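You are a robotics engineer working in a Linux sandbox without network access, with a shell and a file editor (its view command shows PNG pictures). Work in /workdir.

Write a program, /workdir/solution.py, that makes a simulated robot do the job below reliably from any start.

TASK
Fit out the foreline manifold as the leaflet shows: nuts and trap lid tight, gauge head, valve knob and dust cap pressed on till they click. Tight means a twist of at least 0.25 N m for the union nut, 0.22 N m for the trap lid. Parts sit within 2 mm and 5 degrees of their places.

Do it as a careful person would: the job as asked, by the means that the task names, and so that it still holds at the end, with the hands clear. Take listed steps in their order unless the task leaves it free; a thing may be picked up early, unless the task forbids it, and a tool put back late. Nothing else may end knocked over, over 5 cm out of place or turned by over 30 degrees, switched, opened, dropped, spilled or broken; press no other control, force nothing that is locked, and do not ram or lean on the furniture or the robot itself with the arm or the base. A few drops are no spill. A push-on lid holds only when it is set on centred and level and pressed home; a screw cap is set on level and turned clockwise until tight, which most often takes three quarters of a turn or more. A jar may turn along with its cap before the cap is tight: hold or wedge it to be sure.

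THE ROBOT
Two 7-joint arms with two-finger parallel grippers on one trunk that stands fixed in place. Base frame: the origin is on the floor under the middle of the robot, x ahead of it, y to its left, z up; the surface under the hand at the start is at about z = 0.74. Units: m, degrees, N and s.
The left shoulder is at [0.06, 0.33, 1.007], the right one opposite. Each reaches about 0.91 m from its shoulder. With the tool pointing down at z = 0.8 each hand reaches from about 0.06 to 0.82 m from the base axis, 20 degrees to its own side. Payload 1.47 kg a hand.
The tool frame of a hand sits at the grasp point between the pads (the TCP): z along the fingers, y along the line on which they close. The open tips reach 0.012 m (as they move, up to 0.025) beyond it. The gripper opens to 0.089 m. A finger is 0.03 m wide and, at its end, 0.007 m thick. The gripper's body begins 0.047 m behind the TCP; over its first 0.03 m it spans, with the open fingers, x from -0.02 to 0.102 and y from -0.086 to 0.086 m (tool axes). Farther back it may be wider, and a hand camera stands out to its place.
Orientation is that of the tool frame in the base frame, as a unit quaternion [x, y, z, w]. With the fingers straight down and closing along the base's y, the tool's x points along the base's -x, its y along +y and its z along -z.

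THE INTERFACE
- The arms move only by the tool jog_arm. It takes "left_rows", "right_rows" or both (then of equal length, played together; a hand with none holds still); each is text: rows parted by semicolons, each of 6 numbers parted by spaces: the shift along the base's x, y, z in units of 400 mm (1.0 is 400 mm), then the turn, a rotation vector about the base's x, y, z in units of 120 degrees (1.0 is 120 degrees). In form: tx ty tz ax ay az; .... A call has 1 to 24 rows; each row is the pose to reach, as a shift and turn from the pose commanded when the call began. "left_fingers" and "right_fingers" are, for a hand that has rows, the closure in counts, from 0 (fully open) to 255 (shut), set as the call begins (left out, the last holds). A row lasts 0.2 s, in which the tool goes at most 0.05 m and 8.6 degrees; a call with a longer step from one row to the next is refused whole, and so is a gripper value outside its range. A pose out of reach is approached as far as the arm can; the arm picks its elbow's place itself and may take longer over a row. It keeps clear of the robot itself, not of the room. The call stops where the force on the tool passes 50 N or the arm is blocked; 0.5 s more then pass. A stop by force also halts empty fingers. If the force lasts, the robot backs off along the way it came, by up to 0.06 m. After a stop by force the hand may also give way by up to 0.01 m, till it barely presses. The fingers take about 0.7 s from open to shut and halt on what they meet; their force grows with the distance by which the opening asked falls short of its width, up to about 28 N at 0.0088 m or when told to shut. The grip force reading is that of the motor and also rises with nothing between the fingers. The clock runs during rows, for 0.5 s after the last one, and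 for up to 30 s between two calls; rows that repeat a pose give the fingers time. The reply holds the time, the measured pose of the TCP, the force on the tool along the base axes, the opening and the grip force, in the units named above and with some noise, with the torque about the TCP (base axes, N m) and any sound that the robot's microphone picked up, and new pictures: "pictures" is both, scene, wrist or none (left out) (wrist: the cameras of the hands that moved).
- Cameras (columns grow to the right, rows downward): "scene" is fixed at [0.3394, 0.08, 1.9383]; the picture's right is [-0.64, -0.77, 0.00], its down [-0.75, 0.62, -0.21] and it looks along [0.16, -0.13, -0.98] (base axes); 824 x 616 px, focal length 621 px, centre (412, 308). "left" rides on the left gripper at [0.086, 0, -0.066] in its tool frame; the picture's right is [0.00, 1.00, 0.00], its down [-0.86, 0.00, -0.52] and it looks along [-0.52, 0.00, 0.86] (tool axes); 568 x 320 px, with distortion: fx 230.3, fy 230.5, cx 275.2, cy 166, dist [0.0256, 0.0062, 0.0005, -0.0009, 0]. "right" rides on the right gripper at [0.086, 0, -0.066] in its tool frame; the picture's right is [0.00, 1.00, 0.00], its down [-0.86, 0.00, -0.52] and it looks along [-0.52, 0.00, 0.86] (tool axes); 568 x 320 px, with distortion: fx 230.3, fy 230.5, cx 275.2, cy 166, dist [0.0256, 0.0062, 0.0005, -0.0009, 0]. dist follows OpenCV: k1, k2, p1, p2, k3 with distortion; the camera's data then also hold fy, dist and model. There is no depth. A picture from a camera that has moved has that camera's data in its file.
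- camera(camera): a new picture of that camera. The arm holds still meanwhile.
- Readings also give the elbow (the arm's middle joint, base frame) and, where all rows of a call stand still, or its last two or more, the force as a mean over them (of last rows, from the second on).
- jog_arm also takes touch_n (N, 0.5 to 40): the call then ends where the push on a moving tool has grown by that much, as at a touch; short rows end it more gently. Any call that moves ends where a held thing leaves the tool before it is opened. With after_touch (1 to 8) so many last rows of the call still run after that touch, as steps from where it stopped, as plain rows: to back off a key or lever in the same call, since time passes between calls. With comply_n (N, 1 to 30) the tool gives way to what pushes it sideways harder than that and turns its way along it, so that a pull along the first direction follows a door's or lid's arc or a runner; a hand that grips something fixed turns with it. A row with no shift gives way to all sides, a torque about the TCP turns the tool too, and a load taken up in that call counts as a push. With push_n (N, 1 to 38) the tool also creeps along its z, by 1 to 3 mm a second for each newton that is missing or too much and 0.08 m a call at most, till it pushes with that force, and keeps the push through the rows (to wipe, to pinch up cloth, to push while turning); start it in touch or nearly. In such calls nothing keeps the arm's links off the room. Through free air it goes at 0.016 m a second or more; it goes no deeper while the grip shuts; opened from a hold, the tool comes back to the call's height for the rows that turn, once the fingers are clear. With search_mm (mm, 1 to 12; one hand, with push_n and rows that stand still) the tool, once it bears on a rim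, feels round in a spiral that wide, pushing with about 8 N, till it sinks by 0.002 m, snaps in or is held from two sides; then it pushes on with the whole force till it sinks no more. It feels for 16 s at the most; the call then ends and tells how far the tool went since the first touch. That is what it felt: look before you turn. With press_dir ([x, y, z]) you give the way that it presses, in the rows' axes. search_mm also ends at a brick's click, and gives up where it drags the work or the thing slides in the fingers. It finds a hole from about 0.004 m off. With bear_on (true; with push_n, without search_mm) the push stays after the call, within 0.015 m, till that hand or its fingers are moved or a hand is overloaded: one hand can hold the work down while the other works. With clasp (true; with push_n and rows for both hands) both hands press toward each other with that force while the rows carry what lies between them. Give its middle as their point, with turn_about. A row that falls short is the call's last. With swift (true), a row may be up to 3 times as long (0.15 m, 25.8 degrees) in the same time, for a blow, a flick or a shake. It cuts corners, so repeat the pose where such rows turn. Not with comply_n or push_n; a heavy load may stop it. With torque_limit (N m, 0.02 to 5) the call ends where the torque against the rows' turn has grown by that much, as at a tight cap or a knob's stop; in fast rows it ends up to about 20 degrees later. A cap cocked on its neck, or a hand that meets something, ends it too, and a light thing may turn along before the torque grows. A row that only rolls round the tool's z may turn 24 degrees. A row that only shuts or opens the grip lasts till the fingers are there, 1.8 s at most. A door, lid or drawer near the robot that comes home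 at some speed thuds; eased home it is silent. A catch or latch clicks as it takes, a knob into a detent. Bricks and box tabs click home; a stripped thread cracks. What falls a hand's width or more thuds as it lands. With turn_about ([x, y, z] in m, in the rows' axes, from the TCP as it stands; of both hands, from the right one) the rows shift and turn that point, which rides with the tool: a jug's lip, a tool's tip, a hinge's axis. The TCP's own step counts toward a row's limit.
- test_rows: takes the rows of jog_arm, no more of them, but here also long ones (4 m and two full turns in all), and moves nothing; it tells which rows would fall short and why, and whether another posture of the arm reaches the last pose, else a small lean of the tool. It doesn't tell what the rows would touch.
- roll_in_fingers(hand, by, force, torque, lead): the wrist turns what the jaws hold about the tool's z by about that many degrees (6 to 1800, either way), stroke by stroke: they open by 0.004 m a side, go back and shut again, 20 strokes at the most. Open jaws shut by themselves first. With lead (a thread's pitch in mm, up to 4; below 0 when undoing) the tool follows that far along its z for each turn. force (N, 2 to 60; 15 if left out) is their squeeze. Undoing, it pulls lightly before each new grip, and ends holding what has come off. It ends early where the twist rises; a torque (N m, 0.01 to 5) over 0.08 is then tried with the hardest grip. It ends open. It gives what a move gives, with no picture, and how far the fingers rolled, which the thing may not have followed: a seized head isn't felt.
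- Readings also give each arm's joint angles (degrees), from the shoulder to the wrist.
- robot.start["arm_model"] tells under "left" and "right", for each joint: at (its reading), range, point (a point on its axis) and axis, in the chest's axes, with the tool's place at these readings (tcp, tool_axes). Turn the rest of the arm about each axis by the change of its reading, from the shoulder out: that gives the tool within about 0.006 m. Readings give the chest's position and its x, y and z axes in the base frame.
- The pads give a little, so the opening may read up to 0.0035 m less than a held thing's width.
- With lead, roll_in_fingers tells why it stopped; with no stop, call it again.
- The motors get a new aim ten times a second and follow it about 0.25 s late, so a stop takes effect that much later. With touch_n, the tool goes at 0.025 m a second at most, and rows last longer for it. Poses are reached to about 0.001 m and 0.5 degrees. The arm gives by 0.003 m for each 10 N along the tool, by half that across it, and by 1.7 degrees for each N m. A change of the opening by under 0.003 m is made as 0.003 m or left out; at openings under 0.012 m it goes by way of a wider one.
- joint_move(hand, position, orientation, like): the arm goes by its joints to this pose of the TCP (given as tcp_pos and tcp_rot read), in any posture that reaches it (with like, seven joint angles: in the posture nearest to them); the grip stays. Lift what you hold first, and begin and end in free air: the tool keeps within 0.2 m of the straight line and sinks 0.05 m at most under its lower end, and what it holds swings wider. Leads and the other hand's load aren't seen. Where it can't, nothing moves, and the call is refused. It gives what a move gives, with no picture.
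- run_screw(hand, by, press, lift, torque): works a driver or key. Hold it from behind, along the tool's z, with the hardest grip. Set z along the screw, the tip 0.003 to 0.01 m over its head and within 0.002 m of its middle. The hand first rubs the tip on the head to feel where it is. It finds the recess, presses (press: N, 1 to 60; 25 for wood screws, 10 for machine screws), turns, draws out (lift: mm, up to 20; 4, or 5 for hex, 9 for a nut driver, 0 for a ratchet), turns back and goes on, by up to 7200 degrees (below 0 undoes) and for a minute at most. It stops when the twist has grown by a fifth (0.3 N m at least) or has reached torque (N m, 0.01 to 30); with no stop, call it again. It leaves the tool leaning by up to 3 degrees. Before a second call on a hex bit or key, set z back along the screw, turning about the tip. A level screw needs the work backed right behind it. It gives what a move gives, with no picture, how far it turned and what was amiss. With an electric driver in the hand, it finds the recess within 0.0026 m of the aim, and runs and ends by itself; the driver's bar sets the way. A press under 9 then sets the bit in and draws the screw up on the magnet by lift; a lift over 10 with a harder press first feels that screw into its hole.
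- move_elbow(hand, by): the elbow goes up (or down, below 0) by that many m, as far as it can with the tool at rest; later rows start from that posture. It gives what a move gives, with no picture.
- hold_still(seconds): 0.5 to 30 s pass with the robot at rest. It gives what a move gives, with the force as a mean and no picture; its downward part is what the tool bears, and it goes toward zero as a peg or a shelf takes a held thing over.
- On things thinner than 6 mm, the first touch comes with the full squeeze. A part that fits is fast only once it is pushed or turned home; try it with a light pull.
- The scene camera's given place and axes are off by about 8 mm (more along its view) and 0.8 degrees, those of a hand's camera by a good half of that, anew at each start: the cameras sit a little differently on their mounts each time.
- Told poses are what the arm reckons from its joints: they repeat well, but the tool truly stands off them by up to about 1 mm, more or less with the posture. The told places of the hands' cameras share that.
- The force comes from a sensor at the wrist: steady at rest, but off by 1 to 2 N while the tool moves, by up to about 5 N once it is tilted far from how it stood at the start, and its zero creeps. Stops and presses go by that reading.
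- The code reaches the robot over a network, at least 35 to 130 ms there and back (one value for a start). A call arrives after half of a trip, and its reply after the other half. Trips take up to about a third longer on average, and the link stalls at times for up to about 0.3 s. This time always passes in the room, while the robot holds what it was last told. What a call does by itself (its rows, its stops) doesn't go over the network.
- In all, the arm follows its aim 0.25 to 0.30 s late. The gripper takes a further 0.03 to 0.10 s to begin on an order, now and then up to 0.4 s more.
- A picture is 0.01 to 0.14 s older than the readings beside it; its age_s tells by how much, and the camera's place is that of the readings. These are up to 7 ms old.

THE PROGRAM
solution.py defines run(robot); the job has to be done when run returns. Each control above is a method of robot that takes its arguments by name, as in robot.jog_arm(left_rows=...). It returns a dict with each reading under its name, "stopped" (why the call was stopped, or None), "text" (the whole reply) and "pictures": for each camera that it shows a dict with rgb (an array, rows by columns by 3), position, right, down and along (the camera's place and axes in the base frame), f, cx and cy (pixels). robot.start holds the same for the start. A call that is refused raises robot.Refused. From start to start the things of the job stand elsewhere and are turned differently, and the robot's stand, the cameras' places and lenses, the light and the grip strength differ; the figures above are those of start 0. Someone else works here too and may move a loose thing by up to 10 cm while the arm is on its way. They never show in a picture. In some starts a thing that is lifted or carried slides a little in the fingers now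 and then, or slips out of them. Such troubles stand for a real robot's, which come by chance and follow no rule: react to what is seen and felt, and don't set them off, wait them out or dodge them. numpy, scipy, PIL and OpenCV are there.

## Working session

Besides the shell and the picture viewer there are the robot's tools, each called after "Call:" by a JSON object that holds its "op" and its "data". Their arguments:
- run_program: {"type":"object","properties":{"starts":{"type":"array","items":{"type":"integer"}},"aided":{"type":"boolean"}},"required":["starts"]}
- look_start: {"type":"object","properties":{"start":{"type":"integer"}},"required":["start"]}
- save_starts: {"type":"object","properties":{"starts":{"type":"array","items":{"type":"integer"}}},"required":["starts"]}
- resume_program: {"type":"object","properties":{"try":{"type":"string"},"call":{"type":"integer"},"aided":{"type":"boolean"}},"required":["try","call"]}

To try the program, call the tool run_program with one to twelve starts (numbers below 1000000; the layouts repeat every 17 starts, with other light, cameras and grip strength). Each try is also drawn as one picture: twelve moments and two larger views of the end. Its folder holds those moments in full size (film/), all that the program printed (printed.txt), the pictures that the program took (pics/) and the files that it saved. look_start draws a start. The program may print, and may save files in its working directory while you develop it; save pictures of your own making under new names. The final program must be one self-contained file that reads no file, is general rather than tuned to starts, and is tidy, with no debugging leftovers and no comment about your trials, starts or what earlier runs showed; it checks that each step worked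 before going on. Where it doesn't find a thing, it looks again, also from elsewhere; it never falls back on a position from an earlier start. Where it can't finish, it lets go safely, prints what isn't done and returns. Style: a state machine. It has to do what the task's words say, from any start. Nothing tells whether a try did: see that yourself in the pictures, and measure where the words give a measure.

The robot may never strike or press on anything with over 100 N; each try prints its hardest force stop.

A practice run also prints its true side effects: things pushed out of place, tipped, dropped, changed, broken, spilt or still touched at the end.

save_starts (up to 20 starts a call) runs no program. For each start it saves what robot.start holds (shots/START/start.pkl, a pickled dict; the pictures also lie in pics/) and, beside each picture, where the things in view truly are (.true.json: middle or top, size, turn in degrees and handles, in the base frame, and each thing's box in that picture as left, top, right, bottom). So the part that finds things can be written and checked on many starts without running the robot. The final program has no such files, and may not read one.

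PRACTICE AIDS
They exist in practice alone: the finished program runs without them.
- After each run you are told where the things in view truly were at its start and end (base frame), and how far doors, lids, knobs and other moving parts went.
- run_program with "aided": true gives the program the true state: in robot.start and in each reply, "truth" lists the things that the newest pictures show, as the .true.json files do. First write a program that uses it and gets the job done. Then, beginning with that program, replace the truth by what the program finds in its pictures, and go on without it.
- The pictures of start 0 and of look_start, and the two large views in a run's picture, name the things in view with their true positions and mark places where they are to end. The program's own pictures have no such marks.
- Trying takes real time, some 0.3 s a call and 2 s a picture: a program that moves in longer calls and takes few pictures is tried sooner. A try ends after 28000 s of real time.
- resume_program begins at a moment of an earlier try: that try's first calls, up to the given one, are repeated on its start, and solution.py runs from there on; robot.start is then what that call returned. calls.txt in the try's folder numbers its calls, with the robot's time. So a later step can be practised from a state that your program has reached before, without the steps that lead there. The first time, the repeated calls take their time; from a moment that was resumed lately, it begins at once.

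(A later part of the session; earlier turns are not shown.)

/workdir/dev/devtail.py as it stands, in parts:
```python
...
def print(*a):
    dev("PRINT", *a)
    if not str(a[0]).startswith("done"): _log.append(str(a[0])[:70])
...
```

Call:
{"op": "run_program", "data": {"starts": [176,177,178,179,180,181,182,183,184,185,186,187]}}

```text
start 176: the program ran to its end; ended at 1365 s after 797 calls; force stops 0; side effects: none; picture: runs/037_start176/film.png
truly, at the start (base frame, m): small centring ring middle [0.468, 0.085, 0.745], turned -86.0 degrees; gauge tube middle [0.449, -0.388, 0.766], turned 87.0 degrees; small centring ring middle [0.706, -0.162, 0.745], turned -130.0 degrees; valve housing middle [0.527, -0.324, 0.763], turned 26.0 degrees; small centring ring middle [0.704, -0.09, 0.745], turned -127.0 degrees; blanking stopper middle [0.689, -0.234, 0.756], turned 152.0 degrees; small centring ring middle [0.494, -0.498, 0.745], turned -62.0 degrees; hose nozzle middle [0.72, -0.449, 0.765], turned -146.0 degrees; drying cartridge middle [0.673, 0.138, 0.763], turned -70.0 degrees; large centring ring middle [0.6, 0.216, 0.745], turned 166.0 degrees; union nut middle [0.516, 0.277, 0.752], turned 12.0 degrees; union nut middle [0.449, 0.006, 0.752], turned 107.0 degrees; union nut middle [0.533, 0.019, 0.752], turned -10.0 degrees; union nut middle [0.522, -0.091, 0.752], turned -43.0 degrees; gauge head middle [0.526, -0.175, 0.758], turned -9.0 degrees; valve knob middle [0.641, -0.387, 0.748], turned 170.0 degrees
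truly, at the end (base frame, m): gauge tube middle [0.625, -0.05, 0.821], turned -136.0 degrees; valve housing middle [0.625, -0.13, 0.818], turned 135.0 degrees; blanking stopper middle [0.626, -0.21, 0.811], turned 143.0 degrees; hose nozzle middle [0.625, -0.29, 0.82], turned -146.0 degrees; union nut middle [0.625, -0.29, 0.793], turned -38.0 degrees; union nut middle [0.625, -0.05, 0.793], turned 32.0 degrees; union nut middle [0.625, -0.21, 0.793], turned -71.0 degrees; union nut middle [0.625, -0.13, 0.793], turned -89.0 degrees; gauge head middle [0.625, -0.05, 0.855], turned -37.0 degrees; valve knob middle [0.625, -0.13, 0.839], turned -54.0 degrees; dust cap middle [0.625, -0.29, 0.837], turned -75.0 degrees; trap lid middle [0.625, 0.032, 0.819], turned 163.0 degrees; yellow plug middle [0.432, 0.394, 0.746], turned 0.0 degrees; orange plug middle [0.474, 0.394, 0.746], turned 0.0 degrees
done: drying cartridge on the trap port
done: large ring on the trap port
done: small ring on the gauge port
setback: the small ring left the fingers
setback: the small ring on the vent port does not go on
done: small ring on the vent port
setback: the small ring left the fingers
done: small ring on the spare port
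done: small ring on the pump port
setback: the gauge tube on the gauge port does not go on
done: gauge tube on the gauge port
done: valve housing on the vent port
done: blanking stopper on the spare port
done: hose nozzle on the pump port
done: trap lid on the trap port
done: union nut on the gauge port
done: union nut on the vent port
done: union nut on the spare port
done: union nut on the pump port
done: gauge head on the gauge port
done: valve knob on the vent port
done: dust cap on the pump port
the manifold is fitted out

start 177: the program ran to its end; ended at 1395 s after 776 calls; force stops 0; side effects: none; picture: runs/037_start177/film.png
truly, at the start (base frame, m): small centring ring middle [0.733, 0.126, 0.745], turned 5.0 degrees; gauge tube middle [0.547, -0.325, 0.766], turned 134.0 degrees; small centring ring middle [0.767, -0.104, 0.745], turned -95.0 degrees; valve housing middle [0.541, -0.25, 0.763], turned 51.0 degrees; small centring ring middle [0.591, -0.082, 0.745], turned -13.0 degrees; blanking stopper middle [0.573, -0.435, 0.756], turned -169.0 degrees; small centring ring middle [0.563, 0.008, 0.745], turned -89.0 degrees; hose nozzle middle [0.746, -0.29, 0.765], turned -95.0 degrees; drying cartridge middle [0.536, 0.257, 0.763], turned -55.0 degrees; large centring ring middle [0.598, 0.13, 0.745], turned -56.0 degrees; union nut middle [0.621, 0.284, 0.752], turned 72.0 degrees; union nut middle [0.737, 0.225, 0.752], turned 138.0 degrees; union nut middle [0.491, -0.015, 0.752], turned -100.0 degrees; union nut middle [0.49, -0.105, 0.752], turned -178.0 degrees; gauge head middle [0.483, 0.082, 0.758], turned -100.0 degrees; valve knob middle [0.472, -0.454, 0.748], turned -150.0 degrees
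truly, at the end (base frame, m): gauge tube middle [0.675, -0.05, 0.821], turned 133.0 degrees; valve housing middle [0.676, -0.13, 0.818], turned 53.0 degrees; blanking stopper middle [0.675, -0.21, 0.811], turned -167.0 degrees; hose nozzle middle [0.675, -0.289, 0.82], turned -29.0 degrees; union nut middle [0.675, -0.29, 0.793], turned 56.0 degrees; union nut middle [0.675, -0.21, 0.793], turned -179.0 degrees; union nut middle [0.675, -0.05, 0.793], turned -89.0 degrees; union nut middle [0.675, -0.13, 0.793], turned -89.0 degrees; gauge head middle [0.675, -0.05, 0.855], turned -154.0 degrees; valve knob middle [0.676, -0.13, 0.839], turned -32.0 degrees; dust cap middle [0.675, -0.289, 0.837], turned -13.0 degrees; trap lid middle [0.675, 0.032, 0.819], turned -52.0 degrees
setback: the drying cartridge is not where it was seen
done: drying cartridge on the trap port
done: large ring on the trap port
done: small ring on the gauge port
done: small ring on the vent port
done: small ring on the spare port
done: small ring on the pump port
done: gauge tube on the gauge port
done: valve housing on the vent port
done: blanking stopper on the spare port
done: hose nozzle on the pump port
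done: union nut on the gauge port
done: union nut on the vent port
done: trap lid on the trap port
done: union nut on the spare port
done: union nut on the pump port
done: gauge head on the gauge port
done: valve knob on the vent port
done: dust cap on the pump port
the manifold is fitted out

start 178: the program ran to its end; ended at 1242 s after 712 calls; force stops 0; side effects: none; picture: runs/037_start178/film.png
truly, at the start (base frame, m): small centring ring middle [0.438, 0.141, 0.745], turned 44.0 degrees; gauge tube middle [0.363, -0.397, 0.766], turned -72.0 degrees; small centring ring middle [0.248, -0.272, 0.745], turned 56.0 degrees; valve housing middle [0.346, -0.205, 0.763], turned -107.0 degrees; small centring ring middle [0.516, 0.062, 0.745], turned 57.0 degrees; blanking stopper middle [0.513, -0.146, 0.756], turned -42.0 degrees; small centring ring middle [0.239, -0.447, 0.745], turned 164.0 degrees; hose nozzle middle [0.52, -0.349, 0.765], turned -119.0 degrees; drying cartridge middle [0.321, 0.121, 0.763], turned 30.0 degrees; large centring ring middle [0.245, 0.166, 0.745], turned 83.0 degrees; union nut middle [0.557, 0.168, 0.752], turned -108.0 degrees; union nut middle [0.286, 0.032, 0.752], turned -47.0 degrees; union nut middle [0.36, 0.274, 0.752], turned 123.0 degrees; union nut middle [0.508, -0.033, 0.752], turned -94.0 degrees; gauge head middle [0.303, -0.059, 0.758], turned -13.0 degrees; valve knob middle [0.338, -0.297, 0.748], turned 27.0 degrees
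truly, at the end (base frame, m): gauge tube middle [0.425, -0.05, 0.821], turned -70.0 degrees; valve housing middle [0.425, -0.13, 0.818], turned -30.0 degrees; blanking stopper middle [0.425, -0.21, 0.811], turned 6.0 degrees; hose nozzle middle [0.425, -0.29, 0.82], turned -126.0 degrees; union nut middle [0.425, -0.21, 0.793], turned -167.0 degrees; union nut middle [0.425, -0.05, 0.793], turned -99.0 degrees; union nut middle [0.425, -0.13, 0.793], turned 65.0 degrees; union nut middle [0.425, -0.29, 0.793], turned -170.0 degrees; gauge head middle [0.425, -0.05, 0.855], turned -53.0 degrees; valve knob middle [0.425, -0.13, 0.839], turned 113.0 degrees; dust cap middle [0.425, -0.29, 0.837], turned -38.0 degrees; trap lid middle [0.425, 0.032, 0.819], turned 103.0 degrees; yellow plug middle [0.232, 0.394, 0.746], turned 0.0 degrees; orange plug middle [0.274, 0.394, 0.746], turned 0.0 degrees; green plug middle [0.316, 0.394, 0.746], turned 0.0 degrees; pulse analyser middle [0.51, 0.484, 0.784], turned -90.0 degrees
done: drying cartridge on the trap port
done: large ring on the trap port
done: small ring on the gauge port
done: small ring on the vent port
done: small ring on the spare port
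done: small ring on the pump port
done: gauge tube on the gauge port
done: valve housing on the vent port
done: blanking stopper on the spare port
done: hose nozzle on the pump port
done: trap lid on the trap port
done: union nut on the gauge port
done: union nut on the vent port
done: union nut on the spare port
done: union nut on the pump port
done: gauge head on the gauge port
done: valve knob on the vent port
done: dust cap on the pump port
the manifold is fitted out

start 179: the program ran to its end; ended at 1337 s after 752 calls; force stops 1, the hardest at 50 N; side effects: none; picture: runs/037_start179/film.png
truly, at the start (base frame, m): small centring ring middle [0.501, 0.239, 0.745], turned -111.0 degrees; gauge tube middle [0.479, -0.087, 0.766], turned 2.0 degrees; small centring ring middle [0.467, -0.014, 0.745], turned 161.0 degrees; valve housing middle [0.403, 0.092, 0.763], turned 163.0 degrees; small centring ring middle [0.388, -0.026, 0.745], turned -145.0 degrees; blanking stopper middle [0.399, -0.099, 0.756], turned 175.0 degrees; small centring ring middle [0.653, 0.164, 0.745], turned -104.0 degrees; hose nozzle middle [0.505, -0.197, 0.765], turned -54.0 degrees; drying cartridge middle [0.707, 0.282, 0.763], turned 49.0 degrees; large centring ring middle [0.61, 0.362, 0.745], turned 158.0 degrees; union nut middle [0.442, 0.404, 0.752], turned -113.0 degrees; union nut middle [0.487, 0.125, 0.752], turned -110.0 degrees; union nut middle [0.643, 0.048, 0.752], turned -152.0 degrees; union nut middle [0.427, 0.317, 0.752], turned 132.0 degrees; gauge head middle [0.651, -0.075, 0.758], turned -79.0 degrees; valve knob middle [0.419, -0.262, 0.748], turned -163.0 degrees
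truly, at the end (base frame, m): gauge tube middle [0.576, 0.1, 0.821], turned -58.0 degrees; valve housing middle [0.575, 0.021, 0.818], turned 131.0 degrees; blanking stopper middle [0.576, -0.06, 0.811], turned 170.0 degrees; hose nozzle middle [0.576, -0.14, 0.82], turned 40.0 degrees; union nut middle [0.575, -0.14, 0.793], turned -161.0 degrees; union nut middle [0.575, 0.1, 0.793], turned -172.0 degrees; union nut middle [0.575, 0.02, 0.793], turned -109.0 degrees; union nut middle [0.575, -0.06, 0.793], turned 99.0 degrees; gauge head middle [0.576, 0.1, 0.855], turned 69.0 degrees; valve knob middle [0.575, 0.021, 0.839], turned 165.0 degrees; dust cap middle [0.576, -0.14, 0.837], turned -132.0 degrees; trap lid middle [0.575, 0.182, 0.819], turned -130.0 degrees; yellow plug middle [0.382, 0.544, 0.746], turned 0.0 degrees; orange plug middle [0.424, 0.544, 0.746], turned 0.0 degrees; green plug middle [0.466, 0.544, 0.746], turned 0.0 degrees
done: drying cartridge on the trap port
done: large ring on the trap port
done: small ring on the gauge port
done: small ring on the vent port
done: small ring on the spare port
done: small ring on the pump port
done: gauge tube on the gauge port
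setback: the valve housing is not where it was seen
done: valve housing on the vent port
done: blanking stopper on the spare port
done: hose nozzle on the pump port
done: union nut on the gauge port
done: union nut on the vent port
done: union nut on the spare port
done: union nut on the pump port
done: trap lid on the trap port
done: valve knob on the vent port
done: dust cap on the pump port
done: gauge head on the gauge port
the manifold is fitted out

start 180: the program ran to its end; ended at 1628 s after 916 calls; force stops 1, the hardest at 50 N; side effects: none; picture: runs/037_start180/film.png
truly, at the start (base frame, m): small centring ring middle [0.486, 0.239, 0.745], turned 20.0 degrees; gauge tube middle [0.896, -0.318, 0.766], turned -134.0 degrees; small centring ring middle [0.759, -0.043, 0.745], turned 156.0 degrees; valve housing middle [0.574, -0.162, 0.763], turned 14.0 degrees; small centring ring middle [0.5, -0.099, 0.745], turned 19.0 degrees; blanking stopper middle [0.692, -0.447, 0.756], turned -139.0 degrees; small centring ring middle [0.593, -0.092, 0.745], turned -17.0 degrees; hose nozzle middle [0.581, -0.015, 0.765], turned 142.0 degrees; drying cartridge middle [0.756, -0.13, 0.763], turned 128.0 degrees; large centring ring middle [0.599, 0.111, 0.745], turned 9.0 degrees; union nut middle [0.734, 0.187, 0.752], turned -57.0 degrees; union nut middle [0.645, 0.205, 0.752], turned -71.0 degrees; union nut middle [0.518, 0.068, 0.752], turned -57.0 degrees; union nut middle [0.492, -0.027, 0.752], turned -71.0 degrees; gauge head middle [0.472, -0.289, 0.758], turned -157.0 degrees; valve knob middle [0.754, -0.239, 0.748], turned -159.0 degrees
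truly, at the end (base frame, m): gauge tube middle [0.675, 0.0, 0.821], turned -45.0 degrees; valve housing middle [0.675, -0.08, 0.818], turned 23.0 degrees; blanking stopper middle [0.675, -0.161, 0.811], turned -139.0 degrees; hose nozzle middle [0.674, -0.24, 0.82], turned 81.0 degrees; union nut middle [0.675, -0.24, 0.793], turned -86.0 degrees; union nut middle [0.675, -0.16, 0.793], turned -90.0 degrees; union nut middle [0.675, 0.0, 0.793], turned -51.0 degrees; union nut middle [0.675, -0.08, 0.793], turned -142.0 degrees; gauge head middle [0.675, 0.0, 0.855], turned -33.0 degrees; valve knob middle [0.675, -0.08, 0.839], turned -47.0 degrees; dust cap middle [0.674, -0.24, 0.837], turned 43.0 degrees; trap lid middle [0.675, 0.082, 0.819], turned -97.0 degrees; yellow plug middle [0.482, 0.444, 0.746], turned 0.0 degrees
done: drying cartridge on the trap port
done: large ring on the trap port
done: small ring on the gauge port
done: small ring on the vent port
done: small ring on the spare port
done: small ring on the pump port
setback: the valve housing on the vent port does not go on
setback: the valve housing left the fingers
setback: the valve housing is not on its port
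done: large ring on the trap port
done: small ring on the gauge port
done: small ring on the vent port
done: small ring on the spare port
done: small ring on the pump port
done: valve housing on the vent port
done: blanking stopper on the spare port
done: hose nozzle on the pump port
done: gauge tube on the gauge port
done: union nut on the gauge port
done: union nut on the vent port
done: trap lid on the trap port
setback: the union nut is not where it was seen
done: union nut on the spare port
done: union nut on the pump port
done: gauge head on the gauge port
done: valve knob on the vent port
done: dust cap on the pump port
the manifold is fitted out

start 181: the program ran to its end; ended at 1647 s after 861 calls; force stops 0; side effects: none; picture: runs/037_start181/film.png
truly, at the start (base frame, m): small centring ring middle [0.534, -0.055, 0.745], turned 45.0 degrees; gauge tube middle [0.579, -0.312, 0.766], turned -119.0 degrees; small centring ring middle [0.579, 0.282, 0.745], turned 10.0 degrees; valve housing middle [0.707, 0.189, 0.763], turned -113.0 degrees; small centring ring middle [0.545, 0.187, 0.745], turned -160.0 degrees; blanking stopper middle [0.448, -0.267, 0.756], turned 157.0 degrees; small centring ring middle [0.711, 0.037, 0.745], turned -122.0 degrees; hose nozzle middle [0.714, -0.043, 0.765], turned -133.0 degrees; drying cartridge middle [0.509, 0.318, 0.763], turned 71.0 degrees; large centring ring middle [0.474, 0.4, 0.745], turned 126.0 degrees; union nut middle [0.607, 0.441, 0.752], turned -167.0 degrees; union nut middle [0.514, 0.069, 0.752], turned -147.0 degrees; union nut middle [0.47, 0.211, 0.752], turned -54.0 degrees; union nut middle [0.418, 0.06, 0.752], turned 36.0 degrees; gauge head middle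 [0.464, -0.043, 0.758], turned 50.0 degrees; valve knob middle [0.451, -0.13, 0.748], turned -177.0 degrees
truly, at the end (base frame, m): gauge tube middle [0.625, 0.099, 0.821], turned -42.0 degrees; valve housing middle [0.625, 0.019, 0.818], turned -71.0 degrees; blanking stopper middle [0.626, -0.06, 0.811], turned 157.0 degrees; hose nozzle middle [0.625, -0.14, 0.82], turned 158.0 degrees; union nut middle [0.607, 0.441, 0.752], turned -167.0 degrees; union nut middle [0.625, 0.1, 0.793], turned -170.0 degrees; union nut middle [0.625, -0.06, 0.793], turned -83.0 degrees; union nut middle [0.625, 0.02, 0.793], turned -3.0 degrees; gauge head middle [0.464, -0.043, 0.758], turned 50.0 degrees; valve knob middle [0.451, -0.13, 0.748], turned -177.0 degrees; dust cap middle [0.533, -0.232, 0.752], turned 48.0 degrees; trap lid middle [0.625, 0.182, 0.819], turned 19.0 degrees; yellow plug middle [0.432, 0.544, 0.746], turned 0.0 degrees; orange plug middle [0.474, 0.544, 0.746], turned 0.0 degrees; green plug middle [0.516, 0.544, 0.746], turned 0.0 degrees
done: drying cartridge on the trap port
done: large ring on the trap port
done: small ring on the gauge port
setback: the small ring on the vent port does not go on
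setback: a finger met something over the small ring
setback: a finger met something over the small ring
setback: a finger met something over the small ring
setback: a finger met something over the small ring
setback: a finger met something over the small ring
setback: a finger met something over the small ring
done: small ring on the vent port
setback: a finger met something over the small ring
setback: a finger met something over the small ring
done: small ring on the spare port
done: small ring on the pump port
done: blanking stopper on the spare port
setback: a finger met something over the valve housing
setback: a finger met something over the valve housing
done: valve housing on the vent port
setback: a finger met something over the gauge tube
done: gauge tube on the gauge port
setback: a finger met something over the hose nozzle
done: hose nozzle on the pump port
setback: a finger met something over the union nut
done: union nut on the gauge port
done: union nut on the vent port
done: union nut on the spare port
setback: a finger met something over the trap lid
done: trap lid on the trap port
setback: a finger met something over the union nut
setback: a finger met something over the union nut
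setback: a finger met something over the union nut
setback: a finger met something over the union nut
setback: a finger met something over the union nut
setback: a finger met something over the union nut
setback: a finger met something over the union nut
setback: a finger met something over the union nut
setback: a finger met something over the union nut
setback: a finger met something over the union nut
setback: a finger met something over the union nut
setback: a finger met something over the union nut
setback: a finger met something over the union nut
setback: a finger met something over the union nut
setback: a finger met something over the union nut
not done: union nut on the pump port
not done: gauge head on the gauge port
not done: valve knob on the vent port
not done: dust cap on the pump port

start 182: the program ran to its end; ended at 1297 s after 740 calls; force stops 0; side effects: none; picture: runs/037_start182/film.png
truly, at the start (base frame, m): small centring ring middle [0.479, 0.183, 0.745], turned 89.0 degrees; gauge tube middle [0.414, -0.277, 0.766], turned 165.0 degrees; small centring ring middle [0.665, -0.044, 0.745], turned 118.0 degrees; valve housing middle [0.452, -0.389, 0.763], turned 82.0 degrees; small centring ring middle [0.658, -0.185, 0.745], turned -70.0 degrees; blanking stopper middle [0.513, -0.27, 0.756], turned 166.0 degrees; small centring ring middle [0.465, -0.093, 0.745], turned -164.0 degrees; hose nozzle middle [0.661, -0.381, 0.765], turned -82.0 degrees; drying cartridge middle [0.618, 0.374, 0.763], turned 48.0 degrees; large centring ring middle [0.488, 0.111, 0.745], turned -10.0 degrees; union nut middle [0.497, 0.326, 0.752], turned 127.0 degrees; union nut middle [0.396, 0.127, 0.752], turned -169.0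 degrees; union nut middle [0.691, 0.073, 0.752], turned 163.0 degrees; union nut middle [0.398, 0.044, 0.752], turned -107.0 degrees; gauge head middle [0.627, -0.297, 0.758], turned -70.0 degrees; valve knob middle [0.539, -0.393, 0.748], turned -25.0 degrees
truly, at the end (base frame, m): gauge tube middle [0.575, 0.05, 0.821], turned 167.0 degrees; valve housing middle [0.576, -0.03, 0.818], turned 81.0 degrees; blanking stopper middle [0.575, -0.11, 0.811], turned 169.0 degrees; hose nozzle middle [0.575, -0.189, 0.82], turned -77.0 degrees; union nut middle [0.575, -0.19, 0.793], turned 66.0 degrees; union nut middle [0.575, -0.03, 0.793], turned 156.0 degrees; union nut middle [0.575, -0.11, 0.793], turned -177.0 degrees; union nut middle [0.575, 0.05, 0.793], turned -140.0 degrees; gauge head middle [0.575, 0.05, 0.855], turned 57.0 degrees; valve knob middle [0.576, -0.03, 0.839], turned -27.0 degrees; dust cap middle [0.575, -0.189, 0.837], turned 106.0 degrees; trap lid middle [0.575, 0.132, 0.819], turned 39.0 degrees; yellow plug middle [0.382, 0.494, 0.746], turned 0.0 degrees; orange plug middle [0.424, 0.494, 0.746], turned 0.0 degrees; green plug middle [0.466, 0.494, 0.746], turned 0.0 degrees
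done: drying cartridge on the trap port
done: large ring on the trap port
setback: the fingers shut to 0 mm on the small ring
done: small ring on the gauge port
done: small ring on the vent port
done: small ring on the spare port
done: small ring on the pump port
done: gauge tube on the gauge port
done: valve housing on the vent port
done: blanking stopper on the spare port
done: hose nozzle on the pump port
done: trap lid on the trap port
done: union nut on the gauge port
done: union nut on the vent port
done: union nut on the spare port
done: union nut on the pump port
done: gauge head on the gauge port
done: valve knob on the vent port
done: dust cap on the pump port
the manifold is fitted out

start 183: the program ran to its end; ended at 1355 s after 795 calls; force stops 0; side effects: none; picture: runs/037_start183/film.png
truly, at the start (base frame, m): small centring ring middle [0.518, -0.244, 0.745], turned -23.0 degrees; gauge tube middle [0.612, -0.181, 0.766], turned -100.0 degrees; small centring ring middle [0.506, 0.176, 0.745], turned 165.0 degrees; valve housing middle [0.764, -0.001, 0.763], turned 45.0 degrees; small centring ring middle [0.783, -0.13, 0.745], turned -97.0 degrees; blanking stopper middle [0.595, -0.508, 0.756], turned 2.0 degrees; small centring ring middle [0.771, -0.249, 0.745], turned 38.0 degrees; hose nozzle middle [0.52, -0.385, 0.765], turned 172.0 degrees; drying cartridge middle [0.72, 0.117, 0.763], turned -136.0 degrees; large centring ring middle [0.674, 0.192, 0.745], turned -102.0 degrees; union nut middle [0.498, 0.249, 0.752], turned 99.0 degrees; union nut middle [0.6, 0.015, 0.752], turned 65.0 degrees; union nut middle [0.575, 0.101, 0.752], turned 45.0 degrees; union nut middle [0.52, -0.134, 0.752],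 turned 23.0 degrees; gauge head middle [0.6, -0.382, 0.758], turned 45.0 degrees; valve knob middle [0.5, 0.046, 0.748], turned 154.0 degrees
truly, at the end (base frame, m): gauge tube middle [0.675, -0.05, 0.821], turned -11.0 degrees; valve housing middle [0.675, -0.13, 0.818], turned 15.0 degrees; blanking stopper middle [0.675, -0.21, 0.811], turned 0.0 degrees; hose nozzle middle [0.675, -0.291, 0.82], turned 109.0 degrees; union nut middle [0.675, -0.29, 0.793], turned 154.0 degrees; union nut middle [0.675, -0.21, 0.793], turned -13.0 degrees; union nut middle [0.675, -0.13, 0.793], turned 13.0 degrees; union nut middle [0.675, -0.05, 0.793], turned 25.0 degrees; gauge head middle [0.674, -0.05, 0.855], turned 170.0 degrees; valve knob middle [0.675, -0.13, 0.839], turned 154.0 degrees; dust cap middle [0.675, -0.291, 0.837], turned 10.0 degrees; trap lid middle [0.675, 0.032, 0.819], turned -50.0 degrees
done: drying cartridge on the trap port
done: large ring on the trap port
done: small ring on the gauge port
done: small ring on the vent port
done: small ring on the spare port
done: small ring on the pump port
setback: the gauge tube is not where it was seen
done: gauge tube on the gauge port
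done: valve housing on the vent port
done: blanking stopper on the spare port
done: hose nozzle on the pump port
done: union nut on the gauge port
done: union nut on the vent port
done: union nut on the spare port
done: trap lid on the trap port
done: union nut on the pump port
done: gauge head on the gauge port
done: valve knob on the vent port
done: dust cap on the pump port
the manifold is fitted out

start 184: the program ran to its end; ended at 1203 s after 704 calls; force stops 0; side effects: none; picture: runs/037_start184/film.png
truly, at the start (base frame, m): small centring ring middle [0.696, -0.095, 0.745], turned -123.0 degrees; gauge tube middle [0.492, -0.81, 0.766], turned 76.0 degrees; small centring ring middle [0.618, -0.092, 0.745], turned 94.0 degrees; valve housing middle [0.471, -0.697, 0.763], turned -129.0 degrees; small centring ring middle [0.47, -0.584, 0.745], turned 1.0 degrees; blanking stopper middle [0.542, -0.597, 0.756], turned -174.0 degrees; small centring ring middle [0.74, -0.328, 0.745], turned -102.0 degrees; hose nozzle middle [0.696, -0.428, 0.765], turned -149.0 degrees; drying cartridge middle [0.574, -0.291, 0.763], turned -158.0 degrees; large centring ring middle [0.462, -0.177, 0.745], turned -66.0 degrees; union nut middle [0.52, -0.076, 0.752], turned 166.0 degrees; union nut middle [0.509, -0.516, 0.752], turned 61.0 degrees; union nut middle [0.436, -0.387, 0.752], turned -143.0 degrees; union nut middle [0.55, -0.362, 0.752], turned 86.0 degrees; gauge head middle [0.427, -0.483, 0.758], turned 164.0 degrees; valve knob middle [0.725, -0.58, 0.748], turned 153.0 degrees
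truly, at the end (base frame, m): small centring ring middle [0.625, -0.59, 0.792], turned -154.0 degrees; gauge tube middle [0.625, -0.35, 0.821], turned 173.0 degrees; small centring ring middle [0.625, -0.35, 0.792], turned -17.0 degrees; valve housing middle [0.625, -0.43, 0.818], turned -108.0 degrees; blanking stopper middle [0.625, -0.511, 0.811], turned -110.0 degrees; small centring ring middle [0.625, -0.51, 0.792], turned -104.0 degrees; hose nozzle middle [0.625, -0.59, 0.82], turned 120.0 degrees; drying cartridge middle [0.625, -0.268, 0.798], turned -73.0 degrees; large centring ring middle [0.625, -0.268, 0.81], turned 3.0 degrees; union nut middle [0.625, -0.51, 0.793], turned 143.0 degrees; union nut middle [0.625, -0.35, 0.793], turned 50.0 degrees; union nut middle [0.625, -0.43, 0.793], turned 161.0 degrees; union nut middle [0.625, -0.59, 0.793], turned 42.0 degrees; gauge head middle [0.625, -0.35, 0.855], turned 135.0 degrees; valve knob middle [0.625, -0.43, 0.839], turned 149.0 degrees; dust cap middle [0.625, -0.59, 0.837], turned -11.0 degrees
done: drying cartridge on the trap port
done: large ring on the trap port
setback: the small ring on the gauge port does not go on
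done: small ring on the gauge port
done: small ring on the vent port
done: small ring on the spare port
done: small ring on the pump port
done: gauge tube on the gauge port
done: valve housing on the vent port
setback: the blanking stopper is not where it was seen
done: blanking stopper on the spare port
done: hose nozzle on the pump port
done: union nut on the gauge port
done: trap lid on the trap port
done: union nut on the vent port
done: union nut on the spare port
done: union nut on the pump port
done: gauge head on the gauge port
done: dust cap on the pump port
done: valve knob on the vent port
the manifold is fitted out

start 185: the program ran to its end; ended at 1492 s after 817 calls; force stops 0; side effects: none; picture: runs/037_start185/film.png
truly, at the start (base frame, m): small centring ring middle [0.69, 0.389, 0.745], turned -60.0 degrees; gauge tube middle [0.765, -0.062, 0.766], turned -149.0 degrees; small centring ring middle [0.659, 0.26, 0.745], turned 12.0 degrees; valve housing middle [0.54, -0.009, 0.763], turned -174.0 degrees; small centring ring middle [0.572, 0.103, 0.745], turned 65.0 degrees; blanking stopper middle [0.6, -0.191, 0.756], turned 15.0 degrees; small centring ring middle [0.528, 0.335, 0.745], turned 156.0 degrees; hose nozzle middle [0.768, 0.063, 0.765], turned 47.0 degrees; drying cartridge middle [0.743, 0.182, 0.763], turned -124.0 degrees; large centring ring middle [0.815, 0.271, 0.745], turned 35.0 degrees; union nut middle [0.573, 0.245, 0.752], turned -145.0 degrees; union nut middle [0.489, 0.154, 0.752], turned 16.0 degrees; union nut middle [0.476, 0.058, 0.752], turned 90.0 degrees; union nut middle [0.463, -0.161, 0.752], turned 99.0 degrees; gauge head middle [0.556, -0.128, 0.758], turned -78.0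 degrees; valve knob middle [0.509, -0.403, 0.748], turned 101.0 degrees
truly, at the end (base frame, m): gauge tube middle [0.675, 0.05, 0.821], turned -81.0 degrees; valve housing middle [0.674, -0.03, 0.818], turned -107.0 degrees; blanking stopper middle [0.675, -0.11, 0.811], turned 70.0 degrees; hose nozzle middle [0.676, -0.19, 0.82], turned 32.0 degrees; union nut middle [0.675, 0.05, 0.793], turned -139.0 degrees; union nut middle [0.675, -0.19, 0.793], turned -57.0 degrees; union nut middle [0.675, -0.03, 0.793], turned 52.0 degrees; union nut middle [0.675, -0.11, 0.793], turned 42.0 degrees; gauge head middle [0.675, 0.05, 0.855], turned -105.0 degrees; valve knob middle [0.674, -0.03, 0.839], turned -179.0 degrees; dust cap middle [0.676, -0.19, 0.837], turned -72.0 degrees; trap lid middle [0.675, 0.132, 0.819], turned -62.0 degrees; yellow plug middle [0.482, 0.494, 0.746], turned 0.0 degrees
done: drying cartridge on the trap port
done: small ring on the gauge port
done: small ring on the vent port
done: small ring on the spare port
done: small ring on the pump port
done: large ring on the trap port
done: valve housing on the vent port
done: blanking stopper on the spare port
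done: hose nozzle on the pump port
done: gauge tube on the gauge port
done: union nut on the gauge port
setback: the union nut on the vent port does not go on
setback: the union nut left the fingers
done: union nut on the vent port
done: union nut on the spare port
done: union nut on the pump port
done: trap lid on the trap port
done: gauge head on the gauge port
done: valve knob on the vent port
done: dust cap on the pump port
the manifold is fitted out

start 186: the program ran to its end; ended at 1398 s after 794 calls; force stops 0; side effects: none; picture: runs/037_start186/film.png
truly, at the start (base frame, m): small centring ring middle [0.537, 0.025, 0.745], turned -125.0 degrees; gauge tube middle [0.581, -0.265, 0.766], turned -125.0 degrees; small centring ring middle [0.563, -0.111, 0.745], turned -15.0 degrees; valve housing middle [0.555, -0.343, 0.763], turned 132.0 degrees; small centring ring middle [0.722, -0.192, 0.745], turned 168.0 degrees; blanking stopper middle [0.48, -0.319, 0.756], turned -76.0 degrees; small centring ring middle [0.779, 0.047, 0.745], turned -35.0 degrees; hose nozzle middle [0.825, -0.348, 0.765], turned -149.0 degrees; drying cartridge middle [0.603, 0.059, 0.763], turned 111.0 degrees; large centring ring middle [0.718, 0.206, 0.745], turned -111.0 degrees; union nut middle [0.635, 0.178, 0.752], turned 84.0 degrees; union nut middle [0.53, 0.118, 0.752], turned 4.0 degrees; union nut middle [0.524, 0.315, 0.752], turned -27.0 degrees; union nut middle [0.499, -0.228, 0.752], turned -152.0 degrees; gauge head middle [0.487, -0.08, 0.758], turned 6.0 degrees; valve knob middle [0.638, -0.417, 0.748], turned 144.0 degrees
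truly, at the end (base frame, m): gauge tube middle [0.676, -0.001, 0.821], turned -81.0 degrees; valve housing middle [0.675, -0.08, 0.818], turned 113.0 degrees; blanking stopper middle [0.675, -0.16, 0.811], turned -78.0 degrees; hose nozzle middle [0.676, -0.24, 0.82], turned -67.0 degrees; union nut middle [0.675, -0.16, 0.793], turned 72.0 degrees; union nut middle [0.675, 0.0, 0.793], turned 7.0 degrees; union nut middle [0.675, -0.24, 0.793], turned -46.0 degrees; union nut middle [0.675, -0.08, 0.793], turned -39.0 degrees; gauge head middle [0.676, -0.001, 0.855], turned -54.0 degrees; valve knob middle [0.675, -0.08, 0.839], turned -128.0 degrees; dust cap middle [0.676, -0.24, 0.837], turned 113.0 degrees; trap lid middle [0.675, 0.082, 0.819], turned 111.0 degrees; yellow plug middle [0.482, 0.444, 0.746], turned 0.0 degrees
done: drying cartridge on the trap port
done: large ring on the trap port
done: small ring on the gauge port
done: small ring on the vent port
done: small ring on the spare port
done: small ring on the pump port
done: gauge tube on the gauge port
done: valve housing on the vent port
done: blanking stopper on the spare port
done: hose nozzle on the pump port
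done: union nut on the gauge port
done: union nut on the vent port
done: union nut on the spare port
done: trap lid on the trap port
done: union nut on the pump port
done: gauge head on the gauge port
done: valve knob on the vent port
done: dust cap on the pump port
the manifold is fitted out

start 187: the program ran to its end; ended at 1575 s after 881 calls; force stops 0; side effects: none; picture: runs/037_start187/film.png
truly, at the start (base frame, m): small centring ring middle [0.511, 0.255, 0.745], turned -144.0 degrees; gauge tube middle [0.76, -0.162, 0.766], turned -23.0 degrees; small centring ring middle [0.766, -0.029, 0.745], turned 54.0 degrees; valve housing middle [0.574, -0.007, 0.763], turned -149.0 degrees; small centring ring middle [0.49, -0.319, 0.745], turned 146.0 degrees; blanking stopper middle [0.873, -0.435, 0.756], turned 163.0 degrees; small centring ring middle [0.812, 0.136, 0.745], turned 20.0 degrees; hose nozzle middle [0.786, -0.273, 0.765], turned 32.0 degrees; drying cartridge middle [0.756, 0.213, 0.763], turned 0.0 degrees; large centring ring middle [0.67, 0.24, 0.745], turned 176.0 degrees; union nut middle [0.681, 0.109, 0.752], turned -176.0 degrees; union nut middle [0.506, 0.125, 0.752], turned -63.0 degrees; union nut middle [0.501, -0.065, 0.752], turned -96.0 degrees; union nut middle [0.6, 0.121, 0.752], turned 167.0 degrees; gauge head middle [0.51, -0.249, 0.758], turned 42.0 degrees; valve knob middle [0.696, -0.409, 0.748], turned 164.0 degrees
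truly, at the end (base frame, m): gauge tube middle [0.675, -0.05, 0.821], turned 56.0 degrees; valve housing middle [0.675, -0.13, 0.818], turned 159.0 degrees; blanking stopper middle [0.674, -0.21, 0.811], turned -106.0 degrees; hose nozzle middle [0.676, -0.29, 0.82], turned 62.0 degrees; union nut middle [0.675, -0.29, 0.793], turned 147.0 degrees; union nut middle [0.675, -0.21, 0.793], turned -92.0 degrees; union nut middle [0.675, -0.05, 0.793], turned -92.0 degrees; union nut middle [0.675, -0.13, 0.793], turned 92.0 degrees; gauge head middle [0.675, -0.05, 0.855], turned 152.0 degrees; valve knob middle [0.675, -0.13, 0.839], turned -169.0 degrees; dust cap middle [0.676, -0.29, 0.837], turned 101.0 degrees; trap lid middle [0.675, 0.032, 0.819], turned 17.0 degrees
done: drying cartridge on the trap port
done: large ring on the trap port
done: small ring on the gauge port
done: small ring on the vent port
setback: the small ring on the spare port does not go on
done: small ring on the spare port
done: small ring on the pump port
done: valve housing on the vent port
done: gauge tube on the gauge port
done: hose nozzle on the pump port
setback: the fingers shut to 0 mm on the blanking stopper
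setback: the blanking stopper on the spare port does not go on
done: blanking stopper on the spare port
done: union nut on the gauge port
done: union nut on the vent port
done: union nut on the spare port
done: trap lid on the trap port
done: union nut on the pump port
done: gauge head on the gauge port
done: valve knob on the vent port
done: dust cap on the pump port
the manifold is fitted out
```

```bash
cd /workdir/runs/037_start181; ls | head; ls pics | grep -v json | tr '\n' ' ' | cut -c1-2500; sed -n 1,3p calls.txt; head -12 printed.txt
```

```text
calls.txt
film
film.png
pics
printed.txt
solution.py
000_left.png 000_right.png 000_scene.png 004_scene.png 008_left.png 010_left.png 013_left.png 016_left.png 018_left.png 026_left.png 028_left.png 034_left.png 037_left.png 048_right.png 051_right.png 054_right.png 056_right.png 059_right.png 066_right.png 069_right.png 076_right.png 078_right.png 091_left.png 160_left.png 164_left.png 181_left.png 184_left.png 201_left.png 203_left.png 221_left.png 228_left.png 235_left.png 237_left.png 244_left.png 246_left.png 253_left.png 255_left.png 261_left.png 264_left.png 269_left.png 272_left.png 278_left.png 282_left.png 298_left.png 301_left.png 307_left.png 311_left.png 317_left.png 325_right.png 335_right.png 343_right.png 358_right.png 361_right.png 379_right.png 395_right.png 398_right.png 413_right.png 419_left.png 426_left.png 429_left.png 434_left.png 436_left.png 451_left.png 456_right.png 465_right.png 475_left.png 484_right.png 490_left.png 505_left.png 510_left.png 516_left.png 522_right.png 535_right.png 542_right.png 556_right.png 562_left.png 568_left.png 570_left.png 619_left.png 622_left.png 671_left.png 677_right.png 724_right.png 728_right.png 738_right.png 748_left.png 754_left.png 756_left.png 802_left.png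 806_left.png 812_left.png 814_left.png 820_left.png 822_left.png 827_left.png 829_left.png 835_left.png 837_left.png 844_left.png 846_left.png 852_left.png 854_left.png 860_left.png 862_left.png 868_left.png 870_left.png 876_left.png 880_left.png 885_left.png 887_left.png 893_left.png 895_left.png 901_left.png 903_left.png 909_left.png 911_left.png 918_left.png 920_left.png 925_left.png 
1 3.5 s joint_move
2 6.7 s joint_move
3 6.8 s camera
done: drying cartridge on the trap port
done: large ring on the trap port
done: small ring on the gauge port
setback: the small ring on the vent port does not go on
setback: a finger met something over the small ring
setback: a finger met something over the small ring
setback: a finger met something over the small ring
setback: a finger met something over the small ring
setback: a finger met something over the small ring
setback: a finger met something over the small ring
done: small ring on the vent port
setback: a finger met something over the small ring
```

View /workdir/runs/037_start181/film.png

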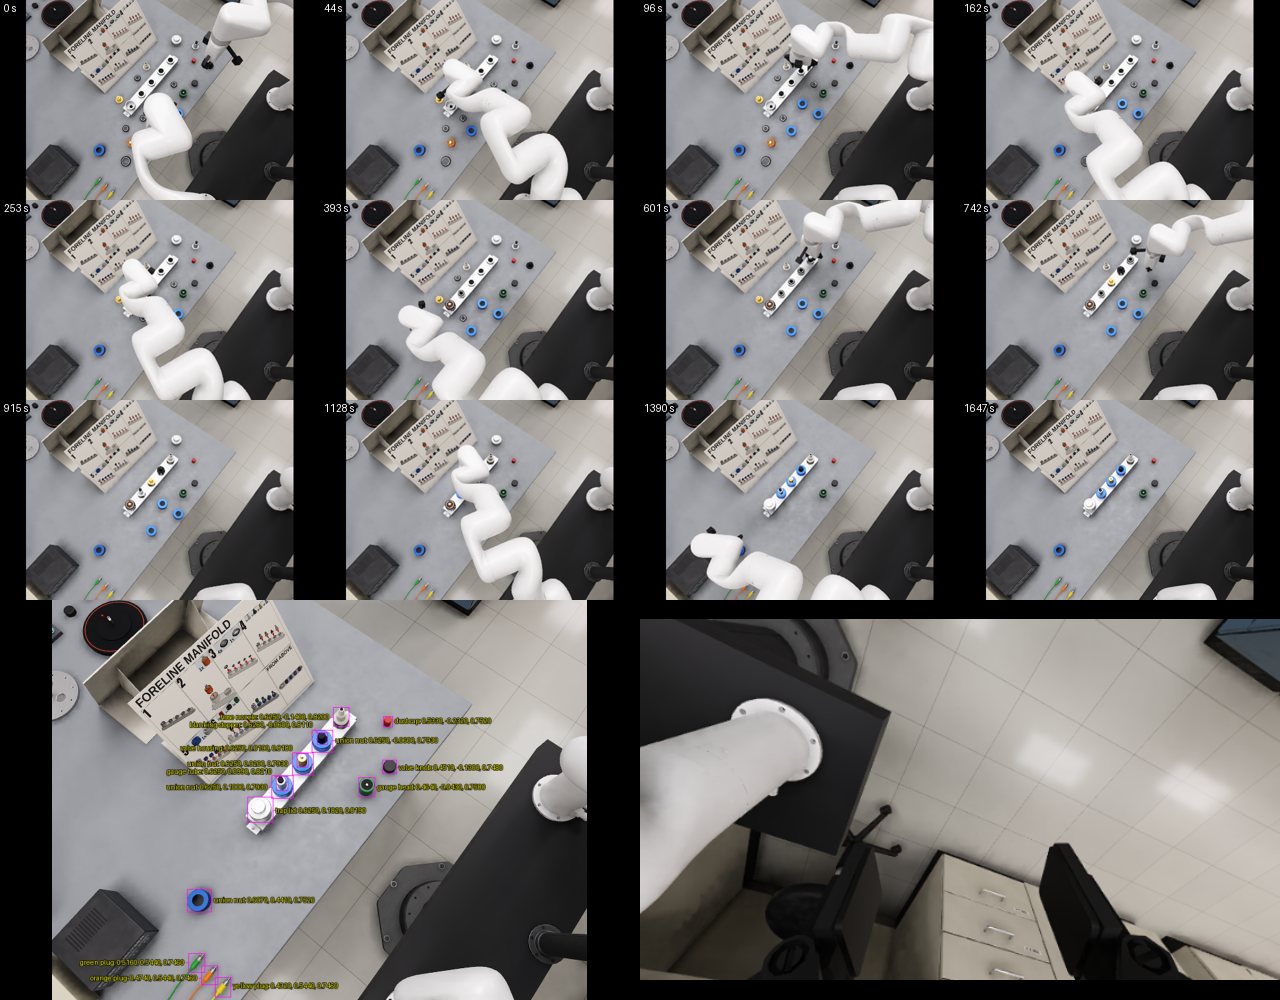

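```bash
cd /workdir; sed -n 235,256p runs/037_start181/calls.txt; cat > solution.py <<'EOF'
import numpy as np
def show(tag, q):
    print(tag, q["left_tcp_pos"], q["left_tcp_rot"], q["left_wrist_force"], q["left_grip_width"], q["left_joint angles"], q["stopped"] if "stopped" in q else None)
def run(robot):
    q = robot.start; show("start", q); print(q.get("text", "")[:600])
    def rows(dz, n, **k):
        return robot.jog_arm(left_rows="; ".join("0 0 %.6f 0 0 0" % (dz * (i + 1) / n / 0.4) for i in range(n)), **k)
    show("still", robot.hold_still(seconds=1))
    for pace, touch in ((0.001, 3), (0.001, 6), (0.005, 4), (0.001, 3), (0.001, 1.5)):
        q = rows(0.012, 3); q = rows(0, 2); show("up", q)
        n = int(0.02 / pace); q = rows(-0.02, n, touch_n=touch); show("down %s %s" % (pace, touch), q)
        show("  still", robot.hold_still(seconds=1))
    rows(0.05, 3)
EOF
```

```text
235 400.2 s jog_arm
236 401.6 s jog_arm
237 402.8 s jog_arm
238 407.4 s jog_arm
239 408.3 s jog_arm
240 412.9 s jog_arm
241 413.9 s jog_arm
242 414.8 s jog_arm
243 418.8 s jog_arm
244 421.8 s jog_arm
245 423.1 s jog_arm
246 424.1 s jog_arm
247 425.1 s jog_arm
248 426.4 s jog_arm
249 429.2 s jog_arm
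250 430.2 s jog_arm
251 431.3 s jog_arm
252 432.3 s jog_arm
253 434.6 s jog_arm
254 435.6 s jog_arm
255 436.8 s jog_arm
256 437.9 s jog_arm
```

Call:
{"op": "resume_program", "data": {"try": "037_start181", "call": 241}}

```text
start 181: the program ran to its end; ended at 456 s after 22 calls; force stops 0; side effects: none; picture: runs/038_start181/film.png
truly, at the start (base frame, m): small centring ring middle [0.534, -0.055, 0.745], turned 45.0 degrees; gauge tube middle [0.579, -0.312, 0.766], turned -119.0 degrees; small centring ring middle [0.579, 0.282, 0.745], turned 10.0 degrees; valve housing middle [0.707, 0.189, 0.763], turned -113.0 degrees; small centring ring middle [0.545, 0.187, 0.745], turned -160.0 degrees; blanking stopper middle [0.448, -0.267, 0.756], turned 157.0 degrees; small centring ring middle [0.711, 0.037, 0.745], turned -122.0 degrees; hose nozzle middle [0.714, -0.043, 0.765], turned -133.0 degrees; drying cartridge middle [0.509, 0.318, 0.763], turned 71.0 degrees; large centring ring middle [0.474, 0.4, 0.745], turned 126.0 degrees; union nut middle [0.607, 0.441, 0.752], turned -167.0 degrees; union nut middle [0.514, 0.069, 0.752], turned -147.0 degrees; union nut middle [0.47, 0.211, 0.752], turned -54.0 degrees; union nut middle [0.418, 0.06, 0.752], turned 36.0 degrees; gauge head middle [0.464, -0.043, 0.758], turned 50.0 degrees; valve knob middle [0.451, -0.13, 0.748], turned -177.0 degrees
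truly, at the end (base frame, m): small centring ring middle [0.625, 0.326, 0.745], turned 150.0 degrees; gauge tube middle [0.579, -0.312, 0.766], turned -119.0 degrees; small centring ring middle [0.625, 0.1, 0.792], turned 24.0 degrees; valve housing middle [0.707, 0.189, 0.763], turned -113.0 degrees; small centring ring middle [0.545, 0.187, 0.745], turned -160.0 degrees; blanking stopper middle [0.448, -0.267, 0.756], turned 157.0 degrees; small centring ring middle [0.711, 0.037, 0.745], turned -122.0 degrees; hose nozzle middle [0.714, -0.043, 0.765], turned -133.0 degrees; drying cartridge middle [0.626, 0.182, 0.798], turned 12.0 degrees; large centring ring middle [0.625, 0.182, 0.81], turned 136.0 degrees; union nut middle [0.607, 0.441, 0.752], turned -167.0 degrees; union nut middle [0.514, 0.069, 0.752], turned -147.0 degrees; union nut middle [0.431, 0.125, 0.752], turned -54.0 degrees; union nut middle [0.418, 0.06, 0.752], turned 36.0 degrees; gauge head middle [0.464, -0.043, 0.758], turned 50.0 degrees; valve knob middle [0.451, -0.13, 0.748], turned -177.0 degrees
.4, -1.2, 42.9, -48.9]
left_elbow: [0.1951, 0.2949, 1.2698]
right_tcp_pos: [0.2149, -0.5517, 1.0771]
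right_tcp_rot: [0.954, 0.301, 0.0, 0.001]
right_wrist_force: [0.3, 0.2, -0.5]
right_wrist_torque: [-0.04, 0.04, 0.0]
right_grip_width: 0.03
right_grasp_force: 0.0
right_joint angles: [-53.5, -40.8, -0.9, 133.6, -0.7, 87.2, -89.2]
right_elbow: [-0.03
still [0.5437, 0.1865, 0.8247] [0.838, -0.545, 0.0, 0.002] [0.3, -0.8, 0.1] 0.0512 [13.3, 17.8, 3.3, 119.4, -1.2, 42.9, -48.9] None
up [0.5439, 0.186, 0.8363] [0.838, -0.545, 0.0, 0.002] [0.2, -0.6, -0.2] 0.0512 [13.3, 16.6, 3.4, 118.9, -1.1, 44.6, -48.9] None
down 0.001 3 [0.5441, 0.1862, 0.8169] [0.838, -0.546, 0.0, 0.002] [-0.2, -0.9, 0.4] 0.0512 [13.3, 18.7, 3.3, 119.6, -1.3, 41.8, -48.7] None
  still [0.5441, 0.1862, 0.817] [0.838, -0.546, 0.0, 0.002] [0.1, -0.6, 0.2] 0.0512 [13.3, 18.7, 3.3, 119.6, -1.3, 41.8, -48.7] None
up [0.5439, 0.1863, 0.8282] [0.838, -0.545, 0.0, 0.002] [0.2, -0.9, -0.4] 0.0512 [13.2, 17.4, 3.4, 119.3, -1.2, 43.5, -48.8] None
down 0.001 6 [0.5441, 0.1863, 0.8078] [0.838, -0.546, 0.0, 0.002] [0.3, -0.9, 0.0] 0.0512 [13.2, 19.7, 3.4, 119.8, -1.5, 40.6, -48.7] None
  still [0.5443, 0.1863, 0.8081] [0.838, -0.546, 0.0, 0.002] [0.1, -0.9, 0.1] 0.0512 [13.2, 19.7, 3.4, 119.8, -1.5, 40.6, -48.7] None
up [0.5441, 0.1865, 0.8203] [0.838, -0.545, 0.0, 0.002] [0.3, -0.8, -0.1] 0.0512 [13.1, 18.3, 3.5, 119.5, -1.4, 42.3, -48.7] None
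down 0.005 4 [0.5438, 0.1864, 0.8005] [0.838, -0.546, 0.0, 0.002] [0.2, -0.8, 0.0] 0.0512 [13.1, 20.5, 3.5, 120.1, -1.6, 39.5, -48.6] None
  still [0.5438, 0.1864, 0.8008] [0.838, -0.546, 0.0, 0.002] [0.2, -0.7, 0.0] 0.0512 [13.1, 20.5, 3.5, 120.1, -1.6, 39.5, -48.6] None
up [0.5439, 0.1861, 0.8122] [0.838, -0.546, 0.0, 0.002] [0.1, -0.7, -0.3] 0.0512 [13.0, 19.2, 3.6, 119.8, -1.5, 41.2, -48.6] None
down 0.001 3 [0.5436, 0.186, 0.7923] [0.838, -0.546, 0.0, 0.002] [0.3, -0.7, -0.1] 0.0512 [15.4, 21.5, 1.1, 120.3, -0.3, 38.3, -49.5] None
  still [0.5437, 0.186, 0.7925] [0.838, -0.546, 0.0, 0.002] [0.2, -0.5, -0.1] 0.0512 [15.4, 21.5, 1.1, 120.3, -0.3, 38.3, -49.5] None
up [0.544, 0.1857, 0.8042] [0.838, -0.546, 0.0, 0.002] [0.3, -0.7, -0.4] 0.0512 [15.4, 20.2, 1.2, 119.9, -0.3, 40.0, -49.4] None
down 0.001 1.5 [0.5441, 0.1857, 0.7847] [0.838, -0.546, 0.0, 0.002] [0.2, -0.7, -0.2] 0.0512 [15.3, 22.5, 1.2, 120.3, -0.5, 37.3, -49.4] None
  still [0.5442, 0.1857, 0.7849] [0.838, -0.546, 0.0, 0.002] [0.4, -0.9, -0.1] 0.0512 [15.3, 22.5, 1.2, 120.3, -0.5, 37.3, -49.4] None
```

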